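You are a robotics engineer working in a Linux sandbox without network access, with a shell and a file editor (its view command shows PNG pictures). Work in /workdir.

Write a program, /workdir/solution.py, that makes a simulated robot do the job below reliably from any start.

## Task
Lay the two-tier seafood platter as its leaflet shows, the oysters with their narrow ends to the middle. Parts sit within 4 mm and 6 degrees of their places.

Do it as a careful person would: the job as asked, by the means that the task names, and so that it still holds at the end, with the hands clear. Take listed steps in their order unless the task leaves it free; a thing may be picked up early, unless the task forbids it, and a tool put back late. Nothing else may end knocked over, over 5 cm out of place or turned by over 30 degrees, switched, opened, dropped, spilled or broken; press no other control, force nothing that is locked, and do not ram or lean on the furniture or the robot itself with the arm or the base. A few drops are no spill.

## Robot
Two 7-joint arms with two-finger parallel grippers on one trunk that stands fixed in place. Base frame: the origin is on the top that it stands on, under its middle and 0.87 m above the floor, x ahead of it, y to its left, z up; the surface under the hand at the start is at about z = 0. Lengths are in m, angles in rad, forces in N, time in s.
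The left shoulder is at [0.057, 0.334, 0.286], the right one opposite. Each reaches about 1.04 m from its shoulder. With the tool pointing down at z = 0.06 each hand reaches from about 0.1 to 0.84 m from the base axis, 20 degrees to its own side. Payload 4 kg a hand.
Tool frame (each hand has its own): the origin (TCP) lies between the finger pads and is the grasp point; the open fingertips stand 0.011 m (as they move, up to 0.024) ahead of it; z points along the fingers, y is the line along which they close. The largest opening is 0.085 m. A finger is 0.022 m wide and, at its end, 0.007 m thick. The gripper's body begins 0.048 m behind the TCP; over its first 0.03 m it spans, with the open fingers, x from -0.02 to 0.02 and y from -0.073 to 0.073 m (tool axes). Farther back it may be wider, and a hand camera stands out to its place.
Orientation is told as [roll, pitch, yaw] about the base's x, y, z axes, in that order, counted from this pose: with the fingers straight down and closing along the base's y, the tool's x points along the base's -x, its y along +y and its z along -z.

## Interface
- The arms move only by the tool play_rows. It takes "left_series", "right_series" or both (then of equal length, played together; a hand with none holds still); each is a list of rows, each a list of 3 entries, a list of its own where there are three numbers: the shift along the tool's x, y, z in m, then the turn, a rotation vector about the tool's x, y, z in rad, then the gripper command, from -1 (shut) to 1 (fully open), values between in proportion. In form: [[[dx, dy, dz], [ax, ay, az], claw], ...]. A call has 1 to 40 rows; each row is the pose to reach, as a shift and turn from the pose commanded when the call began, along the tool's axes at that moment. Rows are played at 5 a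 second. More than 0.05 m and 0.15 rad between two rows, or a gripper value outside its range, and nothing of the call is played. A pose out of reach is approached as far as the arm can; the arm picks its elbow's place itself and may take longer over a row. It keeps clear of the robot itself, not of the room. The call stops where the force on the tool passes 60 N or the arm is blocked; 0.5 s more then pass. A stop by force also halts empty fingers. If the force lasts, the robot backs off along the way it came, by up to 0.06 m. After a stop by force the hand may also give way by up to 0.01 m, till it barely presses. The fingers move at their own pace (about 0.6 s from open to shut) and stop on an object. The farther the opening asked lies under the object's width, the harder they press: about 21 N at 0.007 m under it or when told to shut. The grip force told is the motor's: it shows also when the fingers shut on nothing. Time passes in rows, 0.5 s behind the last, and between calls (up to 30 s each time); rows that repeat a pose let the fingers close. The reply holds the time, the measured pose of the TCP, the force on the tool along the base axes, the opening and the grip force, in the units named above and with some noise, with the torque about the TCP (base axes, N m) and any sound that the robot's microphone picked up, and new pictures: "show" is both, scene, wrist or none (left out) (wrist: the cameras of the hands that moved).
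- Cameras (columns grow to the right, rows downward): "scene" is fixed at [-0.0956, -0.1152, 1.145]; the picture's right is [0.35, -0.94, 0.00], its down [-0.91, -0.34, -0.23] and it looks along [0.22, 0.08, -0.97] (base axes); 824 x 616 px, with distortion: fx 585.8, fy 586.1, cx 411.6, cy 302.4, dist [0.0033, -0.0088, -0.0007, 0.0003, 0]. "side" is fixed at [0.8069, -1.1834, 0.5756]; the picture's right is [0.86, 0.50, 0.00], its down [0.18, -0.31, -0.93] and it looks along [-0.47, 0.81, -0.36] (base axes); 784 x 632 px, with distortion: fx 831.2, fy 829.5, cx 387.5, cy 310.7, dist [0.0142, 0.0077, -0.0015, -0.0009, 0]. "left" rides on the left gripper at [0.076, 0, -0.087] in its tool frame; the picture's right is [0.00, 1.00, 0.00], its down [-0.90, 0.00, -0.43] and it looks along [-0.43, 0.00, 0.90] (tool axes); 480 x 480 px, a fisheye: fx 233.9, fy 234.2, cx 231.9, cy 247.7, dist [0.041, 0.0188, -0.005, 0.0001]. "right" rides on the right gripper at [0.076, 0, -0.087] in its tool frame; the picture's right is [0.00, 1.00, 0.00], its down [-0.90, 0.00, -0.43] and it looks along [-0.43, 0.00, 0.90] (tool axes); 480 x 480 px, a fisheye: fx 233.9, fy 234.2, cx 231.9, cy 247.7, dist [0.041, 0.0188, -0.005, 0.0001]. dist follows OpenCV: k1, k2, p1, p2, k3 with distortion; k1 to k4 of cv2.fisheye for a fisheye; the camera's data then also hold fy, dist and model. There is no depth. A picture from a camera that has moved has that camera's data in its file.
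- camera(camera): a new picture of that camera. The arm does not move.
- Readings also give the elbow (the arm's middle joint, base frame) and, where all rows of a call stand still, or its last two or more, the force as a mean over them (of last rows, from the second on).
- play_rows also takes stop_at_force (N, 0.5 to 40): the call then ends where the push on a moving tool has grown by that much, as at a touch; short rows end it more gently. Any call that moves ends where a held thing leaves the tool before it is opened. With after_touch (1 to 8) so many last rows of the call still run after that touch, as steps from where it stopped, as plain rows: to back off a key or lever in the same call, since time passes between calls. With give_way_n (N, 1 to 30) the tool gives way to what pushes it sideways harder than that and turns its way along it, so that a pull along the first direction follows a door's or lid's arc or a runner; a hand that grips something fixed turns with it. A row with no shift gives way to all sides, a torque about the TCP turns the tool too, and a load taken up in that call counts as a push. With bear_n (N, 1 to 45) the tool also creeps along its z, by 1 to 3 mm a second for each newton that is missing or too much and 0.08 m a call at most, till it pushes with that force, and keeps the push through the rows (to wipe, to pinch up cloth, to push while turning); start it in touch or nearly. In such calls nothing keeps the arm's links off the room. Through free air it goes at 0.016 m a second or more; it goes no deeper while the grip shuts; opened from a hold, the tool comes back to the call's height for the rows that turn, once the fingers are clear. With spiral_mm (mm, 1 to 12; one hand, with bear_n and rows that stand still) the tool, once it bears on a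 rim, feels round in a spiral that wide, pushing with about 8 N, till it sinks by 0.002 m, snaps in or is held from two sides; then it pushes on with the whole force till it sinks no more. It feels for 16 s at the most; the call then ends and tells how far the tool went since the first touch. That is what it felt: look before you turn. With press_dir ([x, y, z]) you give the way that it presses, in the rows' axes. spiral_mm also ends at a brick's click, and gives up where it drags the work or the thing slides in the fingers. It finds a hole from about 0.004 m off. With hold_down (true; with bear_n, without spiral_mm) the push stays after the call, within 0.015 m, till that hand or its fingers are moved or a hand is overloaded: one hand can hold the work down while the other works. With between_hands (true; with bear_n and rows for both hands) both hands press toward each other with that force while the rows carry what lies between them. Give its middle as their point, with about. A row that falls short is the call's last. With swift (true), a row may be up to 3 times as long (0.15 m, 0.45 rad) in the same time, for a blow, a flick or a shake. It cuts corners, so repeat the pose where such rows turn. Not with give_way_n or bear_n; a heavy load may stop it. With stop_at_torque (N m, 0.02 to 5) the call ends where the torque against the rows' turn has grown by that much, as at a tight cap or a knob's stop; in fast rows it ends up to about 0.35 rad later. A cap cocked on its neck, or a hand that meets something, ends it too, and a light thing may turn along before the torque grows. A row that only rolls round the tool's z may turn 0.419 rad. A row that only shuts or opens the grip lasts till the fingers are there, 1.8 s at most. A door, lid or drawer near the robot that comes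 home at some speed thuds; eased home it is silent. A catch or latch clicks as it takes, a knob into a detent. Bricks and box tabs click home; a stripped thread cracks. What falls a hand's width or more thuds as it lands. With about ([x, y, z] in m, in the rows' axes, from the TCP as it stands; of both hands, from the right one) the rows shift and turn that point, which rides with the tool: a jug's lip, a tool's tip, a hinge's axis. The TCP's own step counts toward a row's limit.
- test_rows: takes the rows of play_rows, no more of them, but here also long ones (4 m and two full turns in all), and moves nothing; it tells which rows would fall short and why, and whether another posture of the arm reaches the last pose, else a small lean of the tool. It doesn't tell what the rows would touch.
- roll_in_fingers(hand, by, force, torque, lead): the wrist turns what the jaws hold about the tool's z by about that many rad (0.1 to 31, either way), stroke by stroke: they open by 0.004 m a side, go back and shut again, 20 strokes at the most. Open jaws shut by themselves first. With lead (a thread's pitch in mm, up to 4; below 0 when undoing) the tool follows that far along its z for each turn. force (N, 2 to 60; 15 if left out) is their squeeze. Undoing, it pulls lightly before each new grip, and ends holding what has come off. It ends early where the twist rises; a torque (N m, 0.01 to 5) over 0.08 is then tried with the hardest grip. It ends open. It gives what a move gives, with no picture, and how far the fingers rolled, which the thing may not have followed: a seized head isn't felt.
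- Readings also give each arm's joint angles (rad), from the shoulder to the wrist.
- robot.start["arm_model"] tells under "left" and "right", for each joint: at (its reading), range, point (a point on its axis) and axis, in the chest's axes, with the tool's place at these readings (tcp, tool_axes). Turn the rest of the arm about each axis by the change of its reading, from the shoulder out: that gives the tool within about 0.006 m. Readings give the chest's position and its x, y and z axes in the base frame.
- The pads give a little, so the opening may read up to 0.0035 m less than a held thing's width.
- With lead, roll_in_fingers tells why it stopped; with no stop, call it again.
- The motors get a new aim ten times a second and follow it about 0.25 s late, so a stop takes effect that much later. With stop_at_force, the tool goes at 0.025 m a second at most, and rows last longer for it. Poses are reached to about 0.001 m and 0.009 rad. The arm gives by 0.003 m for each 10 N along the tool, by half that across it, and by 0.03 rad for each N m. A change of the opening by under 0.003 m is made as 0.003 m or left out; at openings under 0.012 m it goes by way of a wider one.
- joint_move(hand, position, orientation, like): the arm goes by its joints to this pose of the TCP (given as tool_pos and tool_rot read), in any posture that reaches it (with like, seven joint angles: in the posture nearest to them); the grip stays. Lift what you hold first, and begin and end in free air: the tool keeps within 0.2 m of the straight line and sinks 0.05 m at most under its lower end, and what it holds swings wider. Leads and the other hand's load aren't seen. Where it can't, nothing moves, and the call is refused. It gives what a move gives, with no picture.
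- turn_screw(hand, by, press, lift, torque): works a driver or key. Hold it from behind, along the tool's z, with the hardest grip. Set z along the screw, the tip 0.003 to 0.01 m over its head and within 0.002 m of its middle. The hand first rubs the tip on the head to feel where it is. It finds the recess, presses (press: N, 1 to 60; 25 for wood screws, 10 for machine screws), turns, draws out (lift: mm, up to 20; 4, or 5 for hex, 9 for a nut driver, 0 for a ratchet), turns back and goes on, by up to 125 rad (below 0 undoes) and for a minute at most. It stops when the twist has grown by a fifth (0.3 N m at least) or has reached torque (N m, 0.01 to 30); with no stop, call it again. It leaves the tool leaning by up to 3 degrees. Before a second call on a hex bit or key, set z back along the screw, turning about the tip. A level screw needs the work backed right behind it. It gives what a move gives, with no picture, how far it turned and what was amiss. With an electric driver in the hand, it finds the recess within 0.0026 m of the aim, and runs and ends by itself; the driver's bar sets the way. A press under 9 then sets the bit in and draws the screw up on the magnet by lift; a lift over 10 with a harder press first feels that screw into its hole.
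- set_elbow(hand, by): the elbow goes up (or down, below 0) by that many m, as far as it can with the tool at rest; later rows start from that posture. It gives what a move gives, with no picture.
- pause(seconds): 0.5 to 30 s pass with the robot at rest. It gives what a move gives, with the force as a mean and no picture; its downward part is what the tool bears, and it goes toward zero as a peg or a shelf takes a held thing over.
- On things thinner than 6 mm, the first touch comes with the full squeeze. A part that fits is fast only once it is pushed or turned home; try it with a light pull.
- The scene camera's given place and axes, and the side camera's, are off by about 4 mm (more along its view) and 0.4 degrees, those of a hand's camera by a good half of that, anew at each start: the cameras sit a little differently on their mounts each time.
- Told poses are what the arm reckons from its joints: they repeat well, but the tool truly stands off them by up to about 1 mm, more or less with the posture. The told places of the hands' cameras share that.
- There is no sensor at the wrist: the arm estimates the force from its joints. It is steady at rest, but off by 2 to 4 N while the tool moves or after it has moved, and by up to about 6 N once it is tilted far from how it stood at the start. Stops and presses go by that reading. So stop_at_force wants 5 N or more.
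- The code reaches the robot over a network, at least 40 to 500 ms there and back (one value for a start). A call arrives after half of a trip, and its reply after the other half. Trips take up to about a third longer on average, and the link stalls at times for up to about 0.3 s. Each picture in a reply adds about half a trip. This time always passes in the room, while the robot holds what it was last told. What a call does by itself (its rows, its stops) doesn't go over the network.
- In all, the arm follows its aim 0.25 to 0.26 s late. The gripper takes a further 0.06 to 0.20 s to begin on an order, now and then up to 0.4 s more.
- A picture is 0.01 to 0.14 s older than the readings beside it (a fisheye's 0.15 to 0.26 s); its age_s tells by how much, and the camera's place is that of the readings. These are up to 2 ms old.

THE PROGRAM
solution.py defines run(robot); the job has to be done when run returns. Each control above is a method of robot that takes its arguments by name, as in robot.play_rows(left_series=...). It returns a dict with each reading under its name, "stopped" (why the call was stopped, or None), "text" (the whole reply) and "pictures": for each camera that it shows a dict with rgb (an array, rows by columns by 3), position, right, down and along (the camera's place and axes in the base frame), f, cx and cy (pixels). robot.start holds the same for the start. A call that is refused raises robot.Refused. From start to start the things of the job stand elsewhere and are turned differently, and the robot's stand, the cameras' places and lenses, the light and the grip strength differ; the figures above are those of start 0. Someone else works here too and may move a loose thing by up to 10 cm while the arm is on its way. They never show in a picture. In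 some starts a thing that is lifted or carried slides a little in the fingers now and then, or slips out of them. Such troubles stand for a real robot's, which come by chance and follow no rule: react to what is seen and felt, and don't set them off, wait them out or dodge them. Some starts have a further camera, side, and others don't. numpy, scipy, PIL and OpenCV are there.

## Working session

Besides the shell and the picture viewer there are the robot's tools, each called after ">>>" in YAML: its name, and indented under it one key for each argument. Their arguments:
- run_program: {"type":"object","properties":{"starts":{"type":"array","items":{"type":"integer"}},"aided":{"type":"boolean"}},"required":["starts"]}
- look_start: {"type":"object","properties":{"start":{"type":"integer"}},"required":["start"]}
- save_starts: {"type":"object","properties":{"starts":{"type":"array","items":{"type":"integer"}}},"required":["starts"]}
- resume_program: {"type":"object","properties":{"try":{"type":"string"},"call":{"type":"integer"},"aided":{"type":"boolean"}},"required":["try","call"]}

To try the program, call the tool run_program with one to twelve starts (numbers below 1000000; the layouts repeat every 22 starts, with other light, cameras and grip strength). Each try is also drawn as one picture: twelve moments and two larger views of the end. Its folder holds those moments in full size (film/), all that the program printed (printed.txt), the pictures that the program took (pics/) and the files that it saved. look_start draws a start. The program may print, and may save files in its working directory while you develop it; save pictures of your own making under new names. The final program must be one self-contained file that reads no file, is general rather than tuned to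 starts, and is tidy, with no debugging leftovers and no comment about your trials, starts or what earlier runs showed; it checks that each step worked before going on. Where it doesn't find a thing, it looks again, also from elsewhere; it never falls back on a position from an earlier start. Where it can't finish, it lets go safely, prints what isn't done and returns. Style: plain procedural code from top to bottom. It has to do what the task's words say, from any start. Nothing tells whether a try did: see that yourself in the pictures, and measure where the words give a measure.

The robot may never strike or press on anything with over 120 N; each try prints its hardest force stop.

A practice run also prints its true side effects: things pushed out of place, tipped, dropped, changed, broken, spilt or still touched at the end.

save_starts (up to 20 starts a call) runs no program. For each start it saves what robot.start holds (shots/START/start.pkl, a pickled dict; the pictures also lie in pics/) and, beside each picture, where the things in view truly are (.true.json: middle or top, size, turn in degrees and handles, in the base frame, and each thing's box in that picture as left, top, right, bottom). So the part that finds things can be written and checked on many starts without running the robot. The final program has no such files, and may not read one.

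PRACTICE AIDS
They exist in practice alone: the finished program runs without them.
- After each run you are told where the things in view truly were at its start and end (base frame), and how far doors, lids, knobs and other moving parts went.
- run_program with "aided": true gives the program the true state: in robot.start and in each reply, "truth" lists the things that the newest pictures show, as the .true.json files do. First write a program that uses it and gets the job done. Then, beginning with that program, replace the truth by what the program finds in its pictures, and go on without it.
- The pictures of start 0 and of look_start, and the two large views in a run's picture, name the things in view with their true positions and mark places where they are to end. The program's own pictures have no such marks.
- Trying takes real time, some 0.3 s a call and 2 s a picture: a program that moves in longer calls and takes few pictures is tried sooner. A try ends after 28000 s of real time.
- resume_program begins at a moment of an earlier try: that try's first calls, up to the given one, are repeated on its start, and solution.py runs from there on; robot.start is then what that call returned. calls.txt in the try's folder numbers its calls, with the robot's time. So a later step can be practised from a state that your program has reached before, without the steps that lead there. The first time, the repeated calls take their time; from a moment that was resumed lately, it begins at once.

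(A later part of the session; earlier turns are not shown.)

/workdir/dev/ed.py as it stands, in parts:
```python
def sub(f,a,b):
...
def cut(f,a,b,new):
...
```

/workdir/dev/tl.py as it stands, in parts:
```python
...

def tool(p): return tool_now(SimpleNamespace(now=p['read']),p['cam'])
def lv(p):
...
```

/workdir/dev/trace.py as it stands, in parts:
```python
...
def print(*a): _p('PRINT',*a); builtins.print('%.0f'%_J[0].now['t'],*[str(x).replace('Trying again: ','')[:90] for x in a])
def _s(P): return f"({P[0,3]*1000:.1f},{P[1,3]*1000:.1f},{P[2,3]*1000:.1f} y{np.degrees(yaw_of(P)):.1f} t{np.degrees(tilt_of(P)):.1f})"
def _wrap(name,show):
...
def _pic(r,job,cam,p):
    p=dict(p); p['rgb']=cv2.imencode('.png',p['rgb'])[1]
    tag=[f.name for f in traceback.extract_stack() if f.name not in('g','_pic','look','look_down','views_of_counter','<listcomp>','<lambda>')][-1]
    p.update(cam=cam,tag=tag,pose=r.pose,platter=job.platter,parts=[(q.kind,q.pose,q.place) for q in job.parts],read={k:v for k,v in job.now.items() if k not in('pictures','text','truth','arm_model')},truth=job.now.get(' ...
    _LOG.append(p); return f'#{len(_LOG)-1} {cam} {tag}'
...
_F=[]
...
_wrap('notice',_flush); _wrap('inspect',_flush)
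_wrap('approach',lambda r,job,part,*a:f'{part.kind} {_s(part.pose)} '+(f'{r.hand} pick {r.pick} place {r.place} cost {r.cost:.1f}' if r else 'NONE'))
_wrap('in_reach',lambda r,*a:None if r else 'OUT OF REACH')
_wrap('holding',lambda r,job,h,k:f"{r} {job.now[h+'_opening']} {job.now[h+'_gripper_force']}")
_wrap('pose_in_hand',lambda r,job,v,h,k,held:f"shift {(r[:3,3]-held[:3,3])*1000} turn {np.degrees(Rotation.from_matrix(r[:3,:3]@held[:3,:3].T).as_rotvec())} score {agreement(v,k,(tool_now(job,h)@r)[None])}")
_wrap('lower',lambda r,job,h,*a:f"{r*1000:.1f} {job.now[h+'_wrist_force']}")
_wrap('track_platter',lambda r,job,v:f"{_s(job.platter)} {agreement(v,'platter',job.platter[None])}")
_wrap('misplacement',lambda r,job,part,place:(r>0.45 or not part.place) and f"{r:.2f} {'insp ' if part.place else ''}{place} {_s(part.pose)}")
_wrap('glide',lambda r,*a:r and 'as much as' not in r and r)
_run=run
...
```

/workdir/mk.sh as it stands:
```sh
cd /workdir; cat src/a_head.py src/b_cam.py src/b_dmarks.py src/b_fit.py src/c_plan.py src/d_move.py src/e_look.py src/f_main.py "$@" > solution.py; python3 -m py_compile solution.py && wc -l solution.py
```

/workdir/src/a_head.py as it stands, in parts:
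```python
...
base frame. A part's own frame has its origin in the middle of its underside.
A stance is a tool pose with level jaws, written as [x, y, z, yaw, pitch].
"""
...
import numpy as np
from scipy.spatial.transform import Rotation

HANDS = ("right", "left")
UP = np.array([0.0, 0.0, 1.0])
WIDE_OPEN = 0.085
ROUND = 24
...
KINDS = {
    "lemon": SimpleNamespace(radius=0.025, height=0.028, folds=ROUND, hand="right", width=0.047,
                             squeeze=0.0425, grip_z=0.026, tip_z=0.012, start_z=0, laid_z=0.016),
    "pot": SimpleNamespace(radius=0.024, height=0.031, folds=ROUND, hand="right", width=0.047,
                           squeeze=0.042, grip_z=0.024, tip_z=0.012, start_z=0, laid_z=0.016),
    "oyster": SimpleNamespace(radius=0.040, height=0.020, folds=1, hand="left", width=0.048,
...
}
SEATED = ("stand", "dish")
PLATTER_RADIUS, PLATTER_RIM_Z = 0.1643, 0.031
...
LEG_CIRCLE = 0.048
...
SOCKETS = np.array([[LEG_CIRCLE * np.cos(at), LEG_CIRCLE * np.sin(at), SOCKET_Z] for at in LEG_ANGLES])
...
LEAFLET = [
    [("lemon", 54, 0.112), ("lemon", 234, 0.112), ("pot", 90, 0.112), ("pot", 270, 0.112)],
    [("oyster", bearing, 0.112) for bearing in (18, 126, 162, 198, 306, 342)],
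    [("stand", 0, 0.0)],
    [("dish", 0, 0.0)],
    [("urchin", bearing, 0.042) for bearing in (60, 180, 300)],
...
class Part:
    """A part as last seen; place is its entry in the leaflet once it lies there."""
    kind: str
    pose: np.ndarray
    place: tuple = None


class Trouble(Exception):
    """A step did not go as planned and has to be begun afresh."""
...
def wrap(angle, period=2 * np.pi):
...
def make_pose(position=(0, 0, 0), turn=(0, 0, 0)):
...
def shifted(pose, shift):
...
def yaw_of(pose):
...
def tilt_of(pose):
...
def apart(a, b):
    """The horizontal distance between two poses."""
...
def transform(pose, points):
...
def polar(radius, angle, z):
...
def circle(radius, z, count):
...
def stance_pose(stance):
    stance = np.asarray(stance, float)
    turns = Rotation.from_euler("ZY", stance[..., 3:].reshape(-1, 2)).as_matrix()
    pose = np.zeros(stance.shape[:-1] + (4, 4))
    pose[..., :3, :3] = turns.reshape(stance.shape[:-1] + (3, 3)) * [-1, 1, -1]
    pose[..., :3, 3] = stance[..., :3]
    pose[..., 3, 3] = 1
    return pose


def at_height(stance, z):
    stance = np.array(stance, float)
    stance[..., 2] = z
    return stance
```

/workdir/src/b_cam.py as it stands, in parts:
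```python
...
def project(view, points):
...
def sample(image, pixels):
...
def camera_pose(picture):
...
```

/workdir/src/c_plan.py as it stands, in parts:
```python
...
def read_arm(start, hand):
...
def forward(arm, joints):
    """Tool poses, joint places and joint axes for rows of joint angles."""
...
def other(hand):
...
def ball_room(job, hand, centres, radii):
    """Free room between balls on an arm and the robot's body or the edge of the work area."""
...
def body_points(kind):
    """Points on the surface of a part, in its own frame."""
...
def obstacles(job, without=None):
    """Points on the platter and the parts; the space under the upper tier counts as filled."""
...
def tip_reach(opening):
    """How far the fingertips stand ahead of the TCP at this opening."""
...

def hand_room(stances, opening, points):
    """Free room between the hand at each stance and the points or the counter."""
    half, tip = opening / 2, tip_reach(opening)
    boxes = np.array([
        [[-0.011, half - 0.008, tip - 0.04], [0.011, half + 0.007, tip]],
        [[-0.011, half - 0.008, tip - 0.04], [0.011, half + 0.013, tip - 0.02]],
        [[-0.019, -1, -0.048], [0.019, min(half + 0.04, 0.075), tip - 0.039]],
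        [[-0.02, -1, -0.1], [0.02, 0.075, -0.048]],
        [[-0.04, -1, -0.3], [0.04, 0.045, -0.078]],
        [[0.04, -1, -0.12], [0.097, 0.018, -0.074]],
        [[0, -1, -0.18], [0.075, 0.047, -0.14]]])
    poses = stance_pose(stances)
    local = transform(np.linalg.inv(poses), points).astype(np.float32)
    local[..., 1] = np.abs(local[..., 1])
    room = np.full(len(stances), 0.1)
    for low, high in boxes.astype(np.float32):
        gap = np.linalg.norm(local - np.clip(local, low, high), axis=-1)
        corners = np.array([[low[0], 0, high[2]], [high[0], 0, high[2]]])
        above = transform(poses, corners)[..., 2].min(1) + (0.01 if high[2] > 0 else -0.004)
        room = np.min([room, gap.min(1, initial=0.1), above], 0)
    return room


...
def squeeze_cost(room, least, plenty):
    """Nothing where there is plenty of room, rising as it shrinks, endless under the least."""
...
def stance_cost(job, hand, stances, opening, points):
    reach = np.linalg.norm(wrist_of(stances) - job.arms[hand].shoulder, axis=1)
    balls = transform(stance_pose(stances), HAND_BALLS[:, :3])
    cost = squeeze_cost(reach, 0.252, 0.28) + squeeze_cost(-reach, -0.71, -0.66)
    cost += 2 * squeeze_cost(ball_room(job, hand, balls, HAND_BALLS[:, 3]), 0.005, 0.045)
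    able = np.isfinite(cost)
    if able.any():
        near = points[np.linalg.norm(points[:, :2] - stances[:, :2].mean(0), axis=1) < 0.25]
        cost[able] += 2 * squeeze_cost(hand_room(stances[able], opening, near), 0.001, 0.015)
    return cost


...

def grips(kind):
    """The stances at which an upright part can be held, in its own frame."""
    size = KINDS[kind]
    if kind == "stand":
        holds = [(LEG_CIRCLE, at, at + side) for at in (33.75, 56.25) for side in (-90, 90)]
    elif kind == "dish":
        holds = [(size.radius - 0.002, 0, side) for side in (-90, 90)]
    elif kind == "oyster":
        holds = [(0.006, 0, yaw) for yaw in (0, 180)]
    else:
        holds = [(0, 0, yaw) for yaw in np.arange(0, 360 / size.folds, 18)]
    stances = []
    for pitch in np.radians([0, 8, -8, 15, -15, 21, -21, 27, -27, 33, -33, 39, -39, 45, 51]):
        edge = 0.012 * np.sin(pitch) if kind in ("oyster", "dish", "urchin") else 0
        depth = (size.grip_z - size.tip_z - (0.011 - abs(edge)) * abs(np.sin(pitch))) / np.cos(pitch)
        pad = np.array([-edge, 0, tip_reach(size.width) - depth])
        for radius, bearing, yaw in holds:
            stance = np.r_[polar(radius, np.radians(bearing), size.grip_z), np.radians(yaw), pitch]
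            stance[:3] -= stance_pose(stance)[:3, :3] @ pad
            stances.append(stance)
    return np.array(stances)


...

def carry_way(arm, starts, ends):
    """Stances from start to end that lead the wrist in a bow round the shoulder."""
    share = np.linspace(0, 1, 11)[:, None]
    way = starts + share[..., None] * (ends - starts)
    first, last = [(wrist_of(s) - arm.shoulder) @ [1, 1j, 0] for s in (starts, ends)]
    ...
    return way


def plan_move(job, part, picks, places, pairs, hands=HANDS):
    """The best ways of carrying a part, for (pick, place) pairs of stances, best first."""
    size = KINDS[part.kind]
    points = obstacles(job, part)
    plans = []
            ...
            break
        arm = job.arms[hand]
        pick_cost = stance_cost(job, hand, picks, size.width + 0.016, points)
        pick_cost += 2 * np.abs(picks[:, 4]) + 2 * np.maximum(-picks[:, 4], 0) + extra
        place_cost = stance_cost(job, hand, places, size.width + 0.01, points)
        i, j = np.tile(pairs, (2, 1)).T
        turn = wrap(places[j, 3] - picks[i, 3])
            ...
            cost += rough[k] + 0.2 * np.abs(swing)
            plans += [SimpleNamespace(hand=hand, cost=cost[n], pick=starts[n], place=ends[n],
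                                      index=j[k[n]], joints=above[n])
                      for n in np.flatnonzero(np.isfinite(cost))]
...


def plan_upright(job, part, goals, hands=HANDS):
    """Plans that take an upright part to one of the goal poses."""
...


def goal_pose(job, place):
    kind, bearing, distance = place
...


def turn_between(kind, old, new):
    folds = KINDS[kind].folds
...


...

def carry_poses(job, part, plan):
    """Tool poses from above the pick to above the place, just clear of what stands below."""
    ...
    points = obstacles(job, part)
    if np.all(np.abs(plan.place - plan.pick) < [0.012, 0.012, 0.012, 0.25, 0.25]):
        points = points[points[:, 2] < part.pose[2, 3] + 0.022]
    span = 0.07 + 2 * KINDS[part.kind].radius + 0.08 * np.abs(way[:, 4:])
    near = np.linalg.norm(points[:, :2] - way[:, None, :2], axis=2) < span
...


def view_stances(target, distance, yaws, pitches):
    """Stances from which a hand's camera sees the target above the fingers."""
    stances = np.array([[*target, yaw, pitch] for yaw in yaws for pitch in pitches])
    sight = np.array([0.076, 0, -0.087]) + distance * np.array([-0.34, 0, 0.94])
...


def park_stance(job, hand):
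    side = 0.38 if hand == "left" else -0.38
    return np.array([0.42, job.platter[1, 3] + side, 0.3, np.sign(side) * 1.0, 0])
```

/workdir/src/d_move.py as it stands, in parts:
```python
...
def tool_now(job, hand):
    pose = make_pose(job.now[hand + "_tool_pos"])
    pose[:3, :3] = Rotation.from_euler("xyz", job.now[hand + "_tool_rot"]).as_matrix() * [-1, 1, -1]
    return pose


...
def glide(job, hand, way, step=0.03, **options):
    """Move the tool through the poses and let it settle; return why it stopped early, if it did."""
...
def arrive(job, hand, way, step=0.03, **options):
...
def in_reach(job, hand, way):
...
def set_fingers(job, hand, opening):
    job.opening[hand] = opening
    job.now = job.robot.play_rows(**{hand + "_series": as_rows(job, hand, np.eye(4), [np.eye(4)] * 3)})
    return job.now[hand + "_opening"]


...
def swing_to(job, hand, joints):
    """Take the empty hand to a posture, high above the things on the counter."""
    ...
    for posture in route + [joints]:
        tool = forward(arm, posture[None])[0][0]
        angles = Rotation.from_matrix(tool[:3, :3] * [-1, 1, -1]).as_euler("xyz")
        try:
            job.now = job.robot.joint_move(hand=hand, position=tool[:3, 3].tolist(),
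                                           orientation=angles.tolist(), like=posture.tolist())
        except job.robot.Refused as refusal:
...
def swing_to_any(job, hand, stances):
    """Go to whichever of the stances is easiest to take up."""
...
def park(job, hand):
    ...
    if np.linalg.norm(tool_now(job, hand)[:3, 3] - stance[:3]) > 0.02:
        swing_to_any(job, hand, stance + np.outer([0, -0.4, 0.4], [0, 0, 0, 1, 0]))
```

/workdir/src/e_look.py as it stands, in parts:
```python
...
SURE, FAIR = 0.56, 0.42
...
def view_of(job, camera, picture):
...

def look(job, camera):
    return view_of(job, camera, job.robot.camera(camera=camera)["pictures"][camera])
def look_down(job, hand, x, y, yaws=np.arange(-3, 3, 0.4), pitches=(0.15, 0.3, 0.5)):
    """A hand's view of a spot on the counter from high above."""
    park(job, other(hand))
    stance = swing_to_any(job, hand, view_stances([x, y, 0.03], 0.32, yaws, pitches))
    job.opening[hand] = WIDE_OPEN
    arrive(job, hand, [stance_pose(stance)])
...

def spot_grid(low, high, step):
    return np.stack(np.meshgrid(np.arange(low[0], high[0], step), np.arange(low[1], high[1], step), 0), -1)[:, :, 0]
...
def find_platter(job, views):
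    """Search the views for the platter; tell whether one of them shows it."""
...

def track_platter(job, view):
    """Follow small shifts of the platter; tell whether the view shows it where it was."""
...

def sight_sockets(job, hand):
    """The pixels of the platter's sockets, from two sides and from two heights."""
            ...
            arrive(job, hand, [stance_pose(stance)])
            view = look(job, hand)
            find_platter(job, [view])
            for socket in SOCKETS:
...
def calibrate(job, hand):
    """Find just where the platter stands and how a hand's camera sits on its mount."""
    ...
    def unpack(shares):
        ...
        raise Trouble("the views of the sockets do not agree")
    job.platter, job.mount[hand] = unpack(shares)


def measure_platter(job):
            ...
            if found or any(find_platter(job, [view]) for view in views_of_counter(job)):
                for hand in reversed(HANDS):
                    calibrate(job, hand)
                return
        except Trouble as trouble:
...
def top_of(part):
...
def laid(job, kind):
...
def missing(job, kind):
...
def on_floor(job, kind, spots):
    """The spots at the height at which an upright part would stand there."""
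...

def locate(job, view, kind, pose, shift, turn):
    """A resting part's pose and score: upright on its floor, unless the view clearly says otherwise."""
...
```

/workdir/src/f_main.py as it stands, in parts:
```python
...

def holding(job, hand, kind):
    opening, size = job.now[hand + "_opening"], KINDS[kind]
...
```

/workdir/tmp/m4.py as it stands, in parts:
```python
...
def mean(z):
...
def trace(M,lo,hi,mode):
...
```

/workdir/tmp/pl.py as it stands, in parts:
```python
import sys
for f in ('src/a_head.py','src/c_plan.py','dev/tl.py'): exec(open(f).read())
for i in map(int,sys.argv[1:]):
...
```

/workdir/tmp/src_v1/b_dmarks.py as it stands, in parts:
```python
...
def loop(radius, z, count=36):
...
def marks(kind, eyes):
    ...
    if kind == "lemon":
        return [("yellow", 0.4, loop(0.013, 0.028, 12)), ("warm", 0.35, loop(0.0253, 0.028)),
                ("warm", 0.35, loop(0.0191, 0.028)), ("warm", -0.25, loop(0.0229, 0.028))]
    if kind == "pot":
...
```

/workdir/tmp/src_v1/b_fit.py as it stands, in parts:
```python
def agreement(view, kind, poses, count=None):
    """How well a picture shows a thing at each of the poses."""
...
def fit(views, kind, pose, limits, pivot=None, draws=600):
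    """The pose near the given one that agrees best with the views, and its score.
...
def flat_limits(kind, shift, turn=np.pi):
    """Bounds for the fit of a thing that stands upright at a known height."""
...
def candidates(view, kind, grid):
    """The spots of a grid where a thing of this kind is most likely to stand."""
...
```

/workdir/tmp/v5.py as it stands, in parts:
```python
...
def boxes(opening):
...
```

```bash
cd /workdir && cp -r src tmp/src_v2 && python3 - <<'EOF'
exec(open('dev/ed.py').read())
f='src/a_head.py'
sub(f,'A stance is a tool pose with level jaws, written as [x, y, z, yaw, pitch].','A stance is a tool pose written as [x, y, z, yaw, pitch, roll].')
sub(f,'''    """A part as last seen; place is its entry in the leaflet once it lies there."""
    kind: str
    pose: np.ndarray
    place: tuple = None
''','''    """A part as last seen; place is its entry in the leaflet once it lies there."""
    kind: str
    pose: np.ndarray
    place: tuple = None
    doubtful: bool = False
''')
sub(f,'''Rotation.from_euler("ZY", stance[..., 3:].reshape(-1, 2))''','''Rotation.from_euler("ZYX", stance[..., 3:].reshape(-1, 3))''')
sub(f,'def at_height','''def as_stance(pose):
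    turns = Rotation.from_matrix(pose[..., :3, :3] * [-1, 1, -1]).as_euler("ZYX")
    return np.concatenate([pose[..., :3, 3], turns], -1)


def at_height''')
sub(f,'SEATED =','''OYSTER_END_TO_END = SimpleNamespace(**{**vars(KINDS["oyster"]), "width": 0.079, "squeeze": 0.073})
SEATED =''')
sub('src/b_dmarks.py','''loop(0.0253, 0.028)),
                ("warm", 0.35, loop(0.0191, 0.028)), ("warm", -0.25, loop(0.0229, 0.028))]''','''loop(0.025, 0.028)),
                ("warm", 0.35, loop(0.019, 0.028)), ("warm", -0.25, loop(0.0227, 0.028))]''')

f='src/c_plan.py'
sub(f,'def hand_room(stances, opening, points):\n    """Free room between the hand at each stance and the points or the counter."""','def hand_room(job, stances, opening, points):\n    """Free room between the hand at each stance and the points, the ice or the counter."""')
sub(f,'''    for low, high in boxes.astype(np.float32):''','''    floor = np.where(np.linalg.norm(stances[:, :2] - job.platter[:2, 3], axis=1) < PLATTER_RADIUS, 0.02, 0.003)
    for low, high in boxes.astype(np.float32):''')
sub(f,'''        corners = np.array([[low[0], 0, high[2]], [high[0], 0, high[2]]])
        above = transform(poses, corners)[..., 2].min(1) + (0.01 if high[2] > 0 else -0.004)
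''','''        corners = np.array([[x, y, high[2]] for x in (low[0], high[0]) for y in (-high[1], high[1])])
        above = (transform(poses, corners)[..., 2].min(1) - floor) * (4 if high[2] > 0 else 1)
''')
sub(f,'hand_room(stances[able], opening, near), 0.001, 0.015)','hand_room(job, stances[able], opening, near), 0.001, 0.018)')
sub(f,'''    cost = squeeze_cost(reach, 0.252, 0.28) + squeeze_cost(-reach, -0.71, -0.66)
''','''    cost = squeeze_cost(reach, 0.252, 0.28) + squeeze_cost(-reach, -0.71, -0.66)
    cost += np.where(np.all(np.abs(stances[:, 4:]) < [1.1, 0.7], 1), 6 * np.abs(stances[:, 5]), np.inf)
''')
cut(f,'def grips','def carry_way','''def grips(kind, size):
    """The tool poses at which a part can be held, in its own frame."""
    if kind == "stand":
        holds = [(LEG_CIRCLE, at, at + side) for at in (33.75, 56.25) for side in (-90, 90)]
    elif kind == "dish":
        holds = [(size.radius - 0.002, 0, side) for side in (-90, 90)]
    elif size is OYSTER_END_TO_END:
        holds = [(0, 0, yaw) for yaw in (-90, 90)]
    elif kind == "oyster":
        holds = [(0.006, 0, yaw) for yaw in (0, 180)]
    else:
        holds = [(0, 0, yaw) for yaw in np.arange(0, 360 / size.folds, 18)]
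    poses = []
    for pitch in np.radians([0, 8, -8, 15, -15, 21, -21, 27, -27, 33, -33, 39, -39, 45, -45, 51]):
        edge = 0.012 * np.sin(pitch) if kind in ("oyster", "dish", "urchin") else 0
        depth = (size.grip_z - size.tip_z - (0.011 - abs(edge)) * abs(np.sin(pitch))) / np.cos(pitch)
        from_pad = make_pose([edge, 0, depth - tip_reach(size.width)])
        for radius, bearing, yaw in holds:
            pad = np.r_[polar(radius, np.radians(bearing), size.grip_z), np.radians(yaw), pitch, 0]
            poses.append(stance_pose(pad) @ from_pad)
    return np.array(poses)


''')
sub(f,'''def plan_move(job, part, picks, places, pairs, hands=HANDS):
    """The best ways of carrying a part, for (pick, place) pairs of stances, best first."""
    size = KINDS[part.kind]
''','''def plan_move(job, part, size, goals, hands):
    """Ways of carrying a part to one of the goal poses, best first."""
    held = grips(part.kind, size)
    turned = np.array([make_pose(turn=2 * np.pi * fold / size.folds * UP) @ held for fold in range(size.folds)])
    picks = as_stance(np.vstack(part.pose @ turned))
    places = as_stance(np.vstack([np.vstack(goal @ turned) for goal in goals]))
    pairs = np.argwhere(np.subtract.outer(np.arange(len(picks)), np.arange(len(places))) % len(held) == 0)
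    outward = np.angle((places[:, :3] - job.platter[:3, 3]) @ [1, 1j, 0])
    blindness = 0.3 * (1 - np.cos(places[:, 3] - outward))
''')
sub(f,'''stance_cost(job, hand, picks, size.width + 0.016, points)''','''stance_cost(job, hand, picks, min(size.width + 0.008, WIDE_OPEN), points)''')
sub(f,'''place_cost = stance_cost(job, hand, places, size.width + 0.01, points)''','''place_cost = stance_cost(job, hand, places, min(size.width + 0.01, WIDE_OPEN), points) + blindness''')
sub(f,'''pick_cost += 2 * np.abs(picks[:, 4]) + 2 * np.maximum(-picks[:, 4], 0) + extra''','''pick_cost += np.abs(picks[:, 4]) + np.maximum(-picks[:, 4], 0) + extra''')
sub(f,'''        i, j = np.tile(pairs''','''        place_cost += np.abs(places[:, 4]) + np.maximum(-places[:, 4], 0)
        i, j = np.tile(pairs''')
sub(f,'''SimpleNamespace(hand=hand, cost=cost[n], pick=starts[n], place=ends[n],
                                      index=j[k[n]], joints=above[n])''','''SimpleNamespace(hand=hand, size=size, cost=cost[n], pick=starts[n], place=ends[n],
                                      goal=j[k[n]] // len(picks), joints=above[n])''')
cut(f,'def plan_upright','def goal_pose','')
cut(f,'def turn_between','def carry_poses','''def twist_between(old, new):
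    change = old[:3, :3].T @ new[:3, :3]
    return np.arctan2(change[1, 0] - change[0, 1], change[0, 0] + change[1, 1])


def turn_between(kind, old, new):
    """The least turn about its own axis that makes a part at one pose look as at the other."""
    folds = KINDS[kind].folds
    return 0 if folds == ROUND else wrap(twist_between(old, new), 2 * np.pi / folds)


def carried_along(stance, kind, old, new):
    """The stance that has the same hold on a part at a new pose as this one has at the old."""
    new = new @ make_pose(turn=(turn_between(kind, old, new) - twist_between(old, new)) * UP)
    moved = as_stance(new @ np.linalg.inv(old) @ stance_pose(stance))
    moved[3] = stance[3] + wrap(moved[3] - stance[3])
    return moved


def backed_off(pose, distance):
    """A tool pose raised as straight up as its jaws allow."""
    way = UP - pose[2, 1] * pose[:3, 1]
    return shifted(pose, distance * way / np.linalg.norm(way))


def roomy_spots(job, part, crowded):
    """Free spots near a part, at which it leaves more room to take hold of the crowded one."""
    spots = on_floor(job, part.kind, spot_grid(part.pose[:2, 3] - 0.12, part.pose[:2, 3] + 0.12, 0.008)).reshape(-1, 3)
    poses = make_pose(spots) @ make_pose(turn=yaw_of(part.pose) * UP)
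    others = KDTree(obstacles(job, part)[:, :2])
    gap = others.query(transform(poses, body_points(part.kind))[..., :2])[0].min(1)
    radius = KINDS[part.kind].radius
    free = np.linalg.norm(spots[:, :2] - job.platter[:2, 3], axis=1) > PLATTER_RADIUS
    free &= (gap > 0.012) & (spots[:, 0] > 0.18) & (ball_room(job, KINDS[part.kind].hand, spots[:, None], radius) > 0.04)
    away = np.linalg.norm(spots[:, :2] - crowded.pose[:2, 3], axis=1)
    merit = np.minimum(gap, 0.025) + (-0.1 if part is crowded else 0.3) * away
    return poses[free][np.argsort(-merit[free])[:12:3]]


''')
sub(f,'[0.012, 0.012, 0.012, 0.25, 0.25]','[0.012, 0.012, 0.012, 0.25, 0.25, 0.25]')
sub(f,'np.abs(way[:, 4:])','np.abs(way[:, 4:5])')
sub(f,'[*target, yaw, pitch]','[*target, yaw, pitch, 0]')
sub(f,'np.sign(side) * 1.0, 0])','np.sign(side), 0, 0])')
sub('src/a_head.py','from scipy.spatial.transform','from scipy.spatial import KDTree\nfrom scipy.spatial.transform')

f='src/d_move.py'
sub(f,'''    pose = make_pose(job.now[hand + "_tool_pos"])
    pose[:3, :3] = Rotation.from_euler("xyz", job.now[hand + "_tool_rot"]).as_matrix() * [-1, 1, -1]
    return pose
''','''    return stance_pose(np.r_[job.now[hand + "_tool_pos"] - job.drift[hand], job.now[hand + "_tool_rot"][::-1]])
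''')
sub(f,'''        tool = forward(arm, posture[None])[0][0]
        angles = Rotation.from_matrix(tool[:3, :3] * [-1, 1, -1]).as_euler("xyz")
''','''        stance = as_stance(forward(arm, posture[None])[0][0]).tolist()
''')
sub(f,'''job.robot.joint_move(hand=hand, position=tool[:3, 3].tolist(),
                                           orientation=angles.tolist(), like=posture.tolist())''','''job.robot.joint_move(hand=hand, position=stance[:3], orientation=stance[3:][::-1],
                                           like=posture.tolist())''')
sub(f,'[0, 0, 0, 1, 0]','[0, 0, 0, 1, 0, 0]')
sub(f,'''    job.opening[hand] = opening
''','''    job.opening[hand] = min(opening, WIDE_OPEN)
''')
sub(f,'''    return job.now[hand + "_opening"]\n''','')

f='src/e_look.py'
cut(f,'def look(','def spot_grid','''def take_picture(job, camera):
    return view_of(job, camera, job.robot.camera(camera=camera)["pictures"][camera])


def in_sight(view, pose, slant):
    """Whether a view looks down on a pose steeply enough, and past the gripper."""
    steep = apart(pose, view.pose) < slant * (view.pose[2, 3] - pose[2, 3])
    return steep and sample(view.free, project(view, pose[None, :3, 3]))[0] > 0


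def look(job, hand):
    """A hand's view. Where it shows the platter, that corrects the arm's own reckoning."""
    job.drift[hand] = np.zeros(3)
    view = take_picture(job, hand)
    landmarks = [("socket", job.platter @ make_pose(socket)) for socket in SOCKETS]
    landmarks += [("dish", goal_pose(job, part.place)) for part in job.parts if part.kind == "dish" and part.place]
    landmarks = [(kind, pose) for kind, pose in landmarks if in_sight(view, pose, 1.25)]
    fits = [(*fit([view], kind, pose, [0.005, 0.005, 0, 0, 0, 0]), pose) for kind, pose in landmarks]
    shifts = [(seen - pose)[:3, 3] for seen, score, pose in fits if score > 0.65]
    job.drift[hand] += sum(shifts) / (len(shifts) + 0.3)
    view.pose, view.tool = shifted(view.pose, -job.drift[hand]), tool_now(job, hand)
    view.platter_gone = len(landmarks) >= 3 and not shifts
    return view


def look_down(job, hand, x, y, yaws, pitches=(0.15, 0.3, 0.5)):
    """A hand's view of a spot on the counter from high above."""
    park(job, other(hand))
    stance = swing_to_any(job, hand, view_stances([x, y, 0.03], 0.32, yaws, pitches))
    job.opening[hand] = WIDE_OPEN
    arrive(job, hand, [stance_pose(stance)])
    return look(job, hand)


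def views_round(job, pose):
    """Views of a pose from one side after another, as far as a hand gets there."""
    hand = "left" if pose[1, 3] > job.platter[1, 3] / 2 else "right"
    job.rounds += 1
    for bearing in job.rounds * 0.7 + np.radians([0, 120, 240, 180, 60, 300]):
        x, y, _ = pose[:3, 3] + polar(0.13, bearing, 0)
        try:
            yield look_down(job, hand, x, y, wrap(bearing + np.linspace(-1.4, 1.4, 8)), (0.25, 0.35, 0.5))
        except Trouble:
            continue


def views_of_counter(job):
    """Views of the counter from ever more places."""
    for hand in HANDS:
        park(job, hand)
    yield take_picture(job, "scene")
    for hand in HANDS:
        yield look(job, hand)
    x, y = job.platter[:2, 3]
    posts = [("right", 0.17, -0.15), ("right", 0.2, -0.47), ("right", 0.47, y - 0.33), ("right", x, y - 0.15),
             ("left", 0.17, 0.12), ("left", 0.42, y + 0.33), ("left", 0.2, y + 0.4), ("left", x, y + 0.15)]
    job.rounds += 1
    aside = polar(0.04, 2 * job.rounds, 0)
    for hand, x, y in posts:
        try:
            yield look_down(job, hand, x + aside[0], y + aside[1], np.arange(-3, 3, 0.4))
        except Trouble:
            continue


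''')
cut(f,'def track_platter','def sight_sockets','')
sub(f,'''            view = look(job, hand)
            find_platter(job, [view])''','''            view = take_picture(job, hand)
            find_platter(job, [view])''')
sub(f,'''    park(job, other(hand))
    sightings = sight_sockets''','''    park(job, other(hand))
    job.drift[hand] = np.zeros(3)
    sightings = sight_sockets''')
sub(f,'''    job.platter, job.mount[hand] = unpack(shares)
''','''    job.platter, job.mount[hand] = unpack(shares)
    return job.platter
''')
sub(f,'''                for hand in reversed(HANDS):
                    calibrate(job, hand)
''','''                mean = (calibrate(job, "left") + calibrate(job, "right")) / 2
                job.platter = make_pose(mean[:3, 3], yaw_of(mean) * UP)
''')
cut(f,'def locate',None,'''def locate(view, kind, pose, shift, turn):
    """A resting part's pose and score, at the height and tilt of the given pose."""
    draws = 16000 if kind == "oyster" and turn > 1 else 2400
    pose, score = fit([view], kind, pose, flat_limits(kind, shift, turn), draws=draws)
    return fit([view], kind, pose, flat_limits(kind, 0.003, min(turn, 0.15))) if score > 0.3 else (pose, score)


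def locate_leaning(views, part, depth):
    """A part's pose and score at any tilt, and at any depth along the first view's line of sight."""
    top = top_of(part)
    sight = make_pose(top, Rotation.align_vectors([views[0].pose[:3, 3] - top], [UP])[0].as_rotvec())
    pose = fit(views, part.kind, part.pose, [0.006, 0.006, depth, 0.7, 0.7, 0.3], sight, 4000 * len(views))[0]
    return fit(views, part.kind, pose, [0.003, 0.003, 0.006, 0.25, 0.25, 0.15], shifted(sight, top_of(Part(part.kind, pose)) - top))


def turn_play(job, part):
    """How far a part may have turned unseen; the sockets hold the stand's turn."""
    return 0.01 if part.kind == "stand" and apart(part.pose, job.platter) < 0.005 else 0.3


def search(job, view, kind, low, high, leaning):
    """What looks like a part of this kind within the bounds, as (score, part)."""
    found = []
    grid = on_floor(job, kind, spot_grid(low, high, 0.003 if kind in SEATED else 0.005))
    for spot in candidates(view, kind, grid):
        steep = apart(spot, view.pose) < 1.5 * (view.pose[2, 3] - spot[2, 3])
        if steep and (kind in job.handled or apart(spot, job.platter) > PLATTER_RADIUS):
            pose, score = locate(view, kind, spot, 0.016 if kind == "oyster" else 0.007, np.pi)
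            found.append((score, Part(kind, pose)))
            if leaning and 0.25 < score < 0.8:
                pose, score = locate_leaning([view], Part(kind, pose), 0.04)
                found.append((score - 0.12, Part(kind, pose)))
    return found


def in_line(view, a, b):
    """Whether two parts are at the same spot of a picture; the stand is seen through."""
    sight, other_sight = top_of(a) - view.pose[:3, 3], top_of(b) - view.pose[:3, 3]
    solid = a.kind == b.kind or "stand" not in (a.kind, b.kind) and (a.kind, b.kind) != ("urchin", "dish")
    return solid and np.linalg.norm(np.cross(sight, other_sight)) < 0.018 * np.linalg.norm(sight)


def notice(job, view, target=None):
    """Bring the loose parts up to date with a view, or only those round a target; return those seen."""
    low, high = np.array([[-0.05, -0.56], [0.7, 0.58]]) + [0, job.platter[1, 3]]
    found, seen = [], []
    if target:
        low, high = np.maximum(low, target.pose[:2, 3] - 0.16), np.minimum(high, target.pose[:2, 3] + 0.16)
        pose, score = locate(view, target.kind, target.pose, 0.012, turn_play(job, target))
        found.append((max(score + 0.1, SURE) if score > FAIR else score, Part(target.kind, pose)))
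    for kind in KINDS:
        if missing(job, kind) or any(part.kind == kind and not part.place for part in job.parts):
            found += search(job, view, kind, low, high, kind in job.handled and missing(job, kind))
    for score, sighting in sorted(found, key=lambda entry: -entry[0]):
        if score < SURE or any(in_line(view, sighting, part) for part in job.parts if part.place or part in seen):
            continue
        unseen = [part for part in job.parts if part.kind == sighting.kind and not part.place and part not in seen]
        part = min(unseen, key=lambda known: apart(known.pose, sighting.pose), default=None)
        if part and apart(part.pose, sighting.pose) < (0.025 if missing(job, part.kind) else 0.13):
            part.doubtful |= apart(part.pose, sighting.pose) > 0.015 or abs(part.pose - sighting.pose)[2, 3] > 0.002
            part.pose = sighting.pose
            seen.append(part)
        elif missing(job, sighting.kind):
            sighting.doubtful = sighting.kind in job.handled
            job.parts.append(sighting)
            seen.append(sighting)
    return seen


def survey(job, views, at_least=1):
    """Go through the views until every part is found; tell whether that came about."""
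    for count, view in enumerate(views, 1):
        notice(job, view)
        if count >= at_least and not any(missing(job, kind) for kind in KINDS):
            return True
    return False


def examine(job, part):
    """Find from several sides how a part lies that may be tilted or rest on something."""
    kind, middle, shown = part.kind, part.pose[:2, 3], []
    for view in views_round(job, part.pose):
        pose, score = locate(view, kind, part.pose, 0.008, turn_play(job, part))
        found = [(score + 0.1, Part(kind, pose))] + search(job, view, kind, middle - 0.06, middle + 0.06, True)
        found = [(score, sighting) for score, sighting in found if score > FAIR + 0.05
                 and not any(in_line(view, sighting, known) for known in job.parts if known is not part)]
        if found:
            shown.append((*max(found, key=lambda entry: entry[0]), view))
        if len(shown) == 3:
            break
    part.doubtful = False
    if len(shown) < 2:
        return False
    _, sightings, views = zip(*sorted(shown, key=lambda entry: -entry[0]))
    leaning, gain = max((locate_leaning(views[n:] + views[:n], sighting, 0.04) for n, sighting in enumerate(sightings)),
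                        key=lambda entry: entry[1])
    yaw = yaw_of(part.pose if turn_play(job, part) < 0.1 else leaning)
    upright = make_pose(on_floor(job, kind, top_of(Part(kind, leaning))), yaw * UP)
    upright, score = fit(views, kind, upright, flat_limits(kind, 0.004, turn_play(job, part)))
    part.pose = leaning if gain > score + 0.08 else upright
    return max(gain, score) > FAIR


def misplacement(job, part, place):
    """How far a part is from its place, as a share of what the task allows."""
    goal = goal_pose(job, place)
    turn = 0 if part.kind == "stand" else turn_between(part.kind, part.pose, goal)
    return max(apart(part.pose, goal) / 0.004, abs(part.pose[2, 3] - goal[2, 3]) / 0.004,
               abs(turn) / np.radians(6), tilt_of(part.pose) / np.radians(6))


def inspect(job):
    """Look at the platter from both sides; a part that is not in its place counts as loose again."""
    views = []
    for hand, side in zip(HANDS, (-1, 1)):
        before = job.platter
        views.append(look_down(job, hand, before[0, 3], before[1, 3] + 0.14 * side,
                               side * np.linspace(1.2, 1.9, 5), [0.35]))
        gone = not laid(job, "dish") and agreement(views[-1], "platter", before[None])[0] < 0.5
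        if gone and find_platter(job, views[-1:]):
            for part in job.parts:
                if part.place:
                    part.pose = job.platter @ np.linalg.inv(before) @ part.pose
                part.doubtful = apart(part.pose, before) < PLATTER_RADIUS
            raise Trouble("the platter has been moved")
    for part in [part for part in job.parts if part.place and part.kind != "stand"]:
        fits = [locate(view, part.kind, goal_pose(job, part.place), 0.01, 0.25) for view in views]
        pose, score = max(fits, key=lambda entry: entry[1])
        if score > SURE and misplacement(job, Part(part.kind, pose), part.place) < 0.65:
            continue
        if not examine(job, part):
            job.parts.remove(part)
        elif misplacement(job, part, part.place) > 0.75:
            part.place = None


''')

f='src/f_main.py'
cut(f,'def holding',None,'''def holding(job, plan):
    opening = job.now[plan.hand + "_opening"]
    pressing = job.now[plan.hand + "_gripper_force"] > 3
    return pressing and plan.size.squeeze + 0.001 < opening < plan.size.width + 0.008


def alike(a, b):
    differences = np.abs([a.pick - b.pick, a.place - b.place])
    return a.hand == b.hand and np.all(differences < [0.03, 0.03, 0.03, 0.3, 0.15, 0.15])


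def approach(job, part, size, goals):
    """Choose how to carry a part to one of the goals, and bring that hand above it."""
    park(job, other(size.hand))
    plans = plan_move(job, part, size, goals, [size.hand])
    if not plans or plans[0].cost > 3.5:
        park(job, size.hand)
        plans = plan_move(job, part, size, goals, HANDS)
    for _ in range(6):
        if not plans:
            break
        plan = min(plans, key=lambda plan: plan.cost + sum(alike(plan, failed) for failed in job.failed))
        plans = [rest for rest in plans if not alike(rest, plan)]
        job.failed.append(plan)
        try:
            swing_to(job, plan.hand, plan.joints)
        except Trouble:
            continue
        if in_reach(job, plan.hand, [stance_pose(plan.pick), *carry_poses(job, part, plan), stance_pose(plan.place)]):
            return plan
    return None


def take_hold(job, part, plan):
    """Come down on a part, looking twice on the way, and close the fingers on it."""
    hand, kind, planned = plan.hand, part.kind, part.pose
    spare = hand_room(job, plan.pick[None], plan.size.width + 0.008, obstacles(job, part))[0]
    set_fingers(job, hand, plan.size.width + np.clip(0.004 + spare, 0.007, 0.016))
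    for last in (False, True):
        seen = part in notice(job, look(job, hand), part)
        if last and not seen:
            raise Trouble(f"the {kind} is no longer there")
        pick = carried_along(plan.pick, kind, planned, part.pose)
        room = hand_room(job, pick[None], job.opening[hand], obstacles(job, part))[0]
        if part.doubtful or abs(pick[3] - plan.pick[3]) > 0.15 or room <= 0:
            raise Trouble(f"things round the {kind} have moved")
        way = [backed_off(stance_pose(pick), distance) for distance in ((0.035, 0) if last else (0.045,))]
        arrive(job, hand, way, 0.005, stop_at_force=10)
    plan.pick = pick
    set_fingers(job, hand, plan.size.squeeze)
    pose, score = fit([look(job, hand)], kind, part.pose, flat_limits(kind, 0.005, min(turn_play(job, part), 0.1)))
    if not holding(job, plan) or score < 0.3:
        raise Trouble(f"the grip on the {kind} is not good")
    part.pose = pose


def pose_in_hand(view, kind, held):
    """A held part's pose in the tool's frame; it counts as no more tilted unless the view clearly says so."""
    pose = view.tool @ held
    pads = view.tool @ make_pose([0, 0, 0.01])
    if kind in SEATED:
        steady, score = fit([view], kind, pose, [0.002, 0.002, 0.002, 0.04, 0.04, 0.07], pads, draws=1500)
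    else:
        steady, score = locate(view, kind, pose, 0.008, 0.1)
    slid, gain = fit([view], kind, pose, [0.012, 0.003, 0.012, 0.08, 0.6, 0.2], pads, draws=8000)
    if gain > max(score + (0.08 if kind in SEATED else 0.15), 0.35):
        return np.linalg.inv(view.tool) @ slid
    return np.linalg.inv(view.tool) @ steady if score > 0.3 else held


def lower(job, hand, stance):
    """Move a held part above a stance and lower it until it touches; return how far short that was."""
    arrive(job, hand, [stance_pose(at_height(stance, max(tool_now(job, hand)[2, 3], stance[2] + 0.008)))], 0.015)
    glide(job, hand, [shifted(stance_pose(stance), -0.012 * UP)], 0.003, stop_at_force=6)
    return tool_now(job, hand)[2, 3] - stance[2]


def set_down(job, part, plan, goal):
    """Aim the held part at the goal and lower it, and do so anew until it rests there."""
    hand, kind = plan.hand, part.kind
    view = look(job, hand)
    if view.platter_gone and kind not in ("dish", "urchin") and not laid(job, "dish"):
        raise Trouble("the platter is no longer there")
    for aside in [0 * UP, *circle(0.003, 0, 6)] if kind in SEATED else [0 * UP] * 3:
        plan.held = pose_in_hand(view, kind, plan.held)
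        place = carried_along(plan.place, kind, stance_pose(plan.place) @ plan.held, shifted(goal, aside))
        short = lower(job, hand, place)
        if not holding(job, plan):
            raise Trouble(f"the {kind} has slipped out")
        if kind in SEATED and short < 0.005:
            return
        if kind not in SEATED:
            view = look(job, hand)
            pose, score = locate(view, kind, goal, 0.01, 0.2)
            if score < FAIR or apart(pose, goal) < 0.0017 and abs(turn_between(kind, pose, goal)) < 0.04:
                return
            plan.held = np.linalg.inv(view.tool) @ pose
        arrive(job, hand, [shifted(tool_now(job, hand), 0.012 * UP)], 0.01)
        view = look(job, hand)
    if kind in SEATED:
        raise Trouble(f"the {kind} does not go down into its seat")
    lower(job, hand, place)


def carry(job, part, plan, goal):
    """Take the held part over to the goal; put it back if it cannot be set down there."""
    hand = plan.hand
    plan.held = np.linalg.inv(tool_now(job, hand)) @ part.pose
    way = carry_poses(job, part, plan)
    job.handled.add(part.kind)
    try:
        arrive(job, hand, way[:1], 0.015)
        if part.kind in SEATED:
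            plan.held = pose_in_hand(look(job, hand), part.kind, plan.held)
        arrive(job, hand, way[1:])
        set_down(job, part, plan, goal)
    except Trouble:
        if holding(job, plan):
            nearest = np.argmin([apart(pose, tool_now(job, hand)) for pose in way])
            glide(job, hand, way[nearest::-1])
            lower(job, hand, carried_along(plan.pick, part.kind, stance_pose(plan.pick) @ plan.held, part.pose))
        raise
    finally:
        pose = tool_now(job, hand) @ plan.held
        part.pose = make_pose(on_floor(job, part.kind, pose[:3, 3]), yaw_of(pose) * UP)


def move_part(job, part, plan, goal):
    """Pick a part up, put it down at the goal and see where it has come to rest."""
    hand = plan.hand
    try:
        take_hold(job, part, plan)
        carry(job, part, plan, goal)
    finally:
        part.doubtful = True
        if job.opening[hand] == plan.size.squeeze:
            set_fingers(job, hand, max(plan.size.width, job.now[hand + "_opening"] - 0.004) + 0.01)
        glide(job, hand, [backed_off(tool_now(job, hand), 0.045)], 0.012)
    pose, score = locate(look(job, hand), part.kind, part.pose, 0.008, turn_play(job, part))
    if score > (FAIR if part.kind in SEATED else SURE):
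        part.pose, part.doubtful = pose, False


# ----------------------------------------------------------------- the job

def make_room(job, crowded):
    """Shift a part that cannot be taken to its place, or one of its neighbours."""
    near = [part for part in job.parts if not part.place and apart(part.pose, crowded.pose) < 0.2]
    for part in sorted(near, key=lambda part: apart(part.pose, crowded.pose)):
        for size in [KINDS[part.kind]] + [OYSTER_END_TO_END] * (part.kind == "oyster"):
            spots = roomy_spots(job, part, crowded)
            plan = len(spots) and approach(job, part, size, spots)
            if plan:
                move_part(job, part, plan, spots[plan.goal])
                part.doubtful = True
                return
    raise Trouble(f"the {crowded.kind} cannot be reached")


def make_sure(job, part):
    """Clear up any doubt about how a part lies; search round the spot if it is gone."""
    if part.doubtful and not examine(job, part):
        job.parts.remove(part)
        survey(job, views_round(job, part.pose))
        raise Trouble(f"the {part.kind} is not where it was")


def lay_one(job, places):
    """Lay one part in one of the free places of a step."""
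    for part in [part for part in job.parts if not part.place]:
        make_sure(job, part)
    loose = [part for part in job.parts if not part.place and part.kind in [place[0] for place in places]]
    loose.sort(key=lambda part: (top_of(part)[2] < KINDS[part.kind].height + 0.007,
                                 apart(part.pose, make_pose(job.arms[KINDS[part.kind].hand].shoulder))))
    for part in loose:
        fitting = [place for place in places if place[0] == part.kind]
        fitting = [place for place in fitting if apart(goal_pose(job, place), part.pose) < 0.02] or fitting
        place = fitting[0]
        if misplacement(job, part, place) < 0.5:
            break
        plan = approach(job, part, KINDS[part.kind], [goal_pose(job, place) for place in fitting])
        if plan:
            place = fitting[plan.goal]
            move_part(job, part, plan, goal_pose(job, place))
            make_sure(job, part)
            break
    else:
        return make_room(job, loose[0])
    job.tries[place] = job.tries.get(place, 0) + 1
    if misplacement(job, part, place) > min(0.5 + 0.07 * job.tries[place], 0.75):
        part.doubtful = True
        raise Trouble(f"the {part.kind} is not in its place yet")
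    part.place = place
    job.failed.clear()


def free_places(job):
    """The places that are still empty, step by step."""
    steps = [[place for place in step if place not in [part.place for part in job.parts]] for step in LEAFLET]
    return [step for step in steps if step]


def find_parts(job):
    for _ in range(3):
        if survey(job, views_of_counter(job), 3):
            return
    raise Trouble("not found: " + ", ".join(kind for kind in KINDS if missing(job, kind)))


def lay_platter(job):
    measure_platter(job)
    checked, troubles = True, 0
    for _ in range(80):
        if any(missing(job, kind) for kind in KINDS):
            find_parts(job)
        steps = free_places(job)
        try:
            if not checked:
                inspect(job)
                checked = True
            elif not steps:
                return
            else:
                lay_one(job, steps[0])
                checked, troubles = len(free_places(job)) == len(steps), 0
        except Trouble as trouble:
            checked, troubles = False, troubles + 1
            if troubles > 6:
                raise
            print(f"Trying again: {trouble}")
    raise Trouble("too many attempts")


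def run(robot):
    job = SimpleNamespace(robot=robot, now=robot.start, platter=make_pose([0.36, 0, 0]), parts=[],
                          handled=set(), failed=[], tries={}, rounds=0,
                          arms={hand: read_arm(robot.start, hand) for hand in HANDS},
                          opening=dict.fromkeys(HANDS, WIDE_OPEN), drift=dict.fromkeys(HANDS, np.zeros(3)))
    job.mount = {hand: np.linalg.inv(tool_now(job, hand)) @ camera_pose(robot.start["pictures"][hand])
                 for hand in HANDS}
    try:
        lay_platter(job)
    except Trouble as trouble:
        print(f"Stopping: {trouble}")
    for hand in HANDS:
        try:
            park(job, hand)
        except Trouble as trouble:
            print(f"The {hand} hand stays where it is: {trouble}")
    left = [place[0] for step in free_places(job) for place in step]
    print("Not laid: " + ", ".join(left) if left else "The platter is laid.")
''')
f='dev/trace.py'
cut(f,'_F=[]','_wrap(\'approach\'','''_F=[]
_wrap('locate',lambda r,v,k,P,sh,tu:_F.append(f"{'*' if tu<1 else ''}{k}:{r[1]:.2f}{_s(r[0])}") if r[1]>0.45 or tu<1 else None)
_wrap('locate_leaning',lambda r,vs,part,*a:_F.append(f"~{len(vs)}{part.kind}:{r[1]:.2f}{_s(r[0])}") if r[1]>0.55 or len(vs)>1 else None)
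def _flush(*a):
    t=' '.join(_F); _F.clear(); return t or '-'
_wrap('notice',_flush); _wrap('inspect',_flush); _wrap('move_part',_flush); _wrap('set_down',_flush)
_wrap('examine',lambda r,job,part:f'{r} {part.kind} {_s(part.pose)} {_true(job,part)} | '+' '.join(_flush().split(') ')[::-1]))
_wrap('look',lambda r,job,h:job.drift[h].any() and f'drift {job.drift[h][:2]*1000}')
_wrap('make_room',lambda r,job,part:part.kind)
_T=[None]
def _true(job,part):
    if not _T[0]: return ''
    t=min((t for t in _T[0] if part.kind in t['name']),key=lambda t:np.linalg.norm(t['centre'][:2]-part.pose[:2,3]),default=None)
    c=part.pose[:3]@[0,0,KINDS[part.kind].height/2,1]
    return t and f"TRUE d{np.round((c-t['centre'])*1000)} y{t['yaw']} t{t['tilt']}"
def take_picture(job,camera):
    r=job.robot.camera(camera=camera); _T[0]=r.get('truth'); return view_of(job,camera,r['pictures'][camera])
''')
sub(f,"truth=job.now.get('truth')","truth=_T[0]")
sub(f,"'look_down',","'look_down','take_picture','views_round','<genexpr>',")
cut(f,"_wrap('holding'","_wrap('lower'","""_wrap('holding',lambda r,job,p:f"{r} {job.now[p.hand+'_opening']} {job.now[p.hand+'_gripper_force']}")
_wrap('pose_in_hand',lambda r,v,k,held:f"shift {np.round((r[:3,3]-held[:3,3])*1000,1)} turn {np.round(np.degrees(Rotation.from_matrix(r[:3,:3]@held[:3,:3].T).as_rotvec()),1)} score {agreement(v,k,(v.tool@r)[None])}")
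""")
cut(f,"_wrap('track_platter'","_wrap('misplacement'","")
cut(f,"_wrap('misplacement'","_wrap('glide'","""_wrap('misplacement',lambda r,job,part,place:r<5 and (r>0.45 or (part in job.parts and not part.place)) and f"{r:.2f} {place} {_s(part.pose)}")
""")
sub('dev/tl.py',"def tool(p): return tool_now(SimpleNamespace(now=p['read']),p['cam'])","def tool(p): return tool_now(SimpleNamespace(now=p['read'],drift=dict.fromkeys(HANDS,np.zeros(3))),p['cam'])")
EOF
sh mk.sh dev/trace.py; cat tmp/pl.py
```

```text
1431 solution.py
import sys
for f in ('src/a_head.py','src/c_plan.py','dev/tl.py'): exec(open(f).read())
for i in map(int,sys.argv[1:]):
    s,T=load_start(i)
    job=SimpleNamespace(now=dict(s),arms={h:read_arm(s,h) for h in HANDS},parts=[])
    for t in T:
        if t['name']=='ice platter': job.platter=true_pose(t)
        else: job.parts.append(SimpleNamespace(kind=NAMES[t['name']],pose=true_pose(t),done=False))
    for h in HANDS: job.now[h+'_joint angles']=postures(job.arms[h],park_stance(job,h)[None],0)[0][0]
    out=[];t0=time.time()
    for step in LEAFLET:
        free=list(step)
        for part in sorted([p for p in job.parts if p.kind in [f[0] for f in step]],key=lambda p:np.linalg.norm(p.pose[:2,3]-job.arms[KINDS[p.kind].hand].shoulder[:2])):
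            mine=[f for f in free if f[0]==part.kind]
            plans=plan_upright(job,part,[goal_pose(job,f) for f in mine])
            if not plans: out.append(f'{part.kind}:NONE'); g=0
            else:
                p=plans[0]; g=p.goal; out.append(f'{part.kind[0]}:{p.hand[0].upper()}{np.degrees(p.pick[4]):.0f}/{p.cost:.1f}')
            part.pose=goal_pose(job,mine[g]); free.remove(mine[g])
    print(i,' '.join(out),f'{time.time()-t0:.0f}s',flush=True)
```

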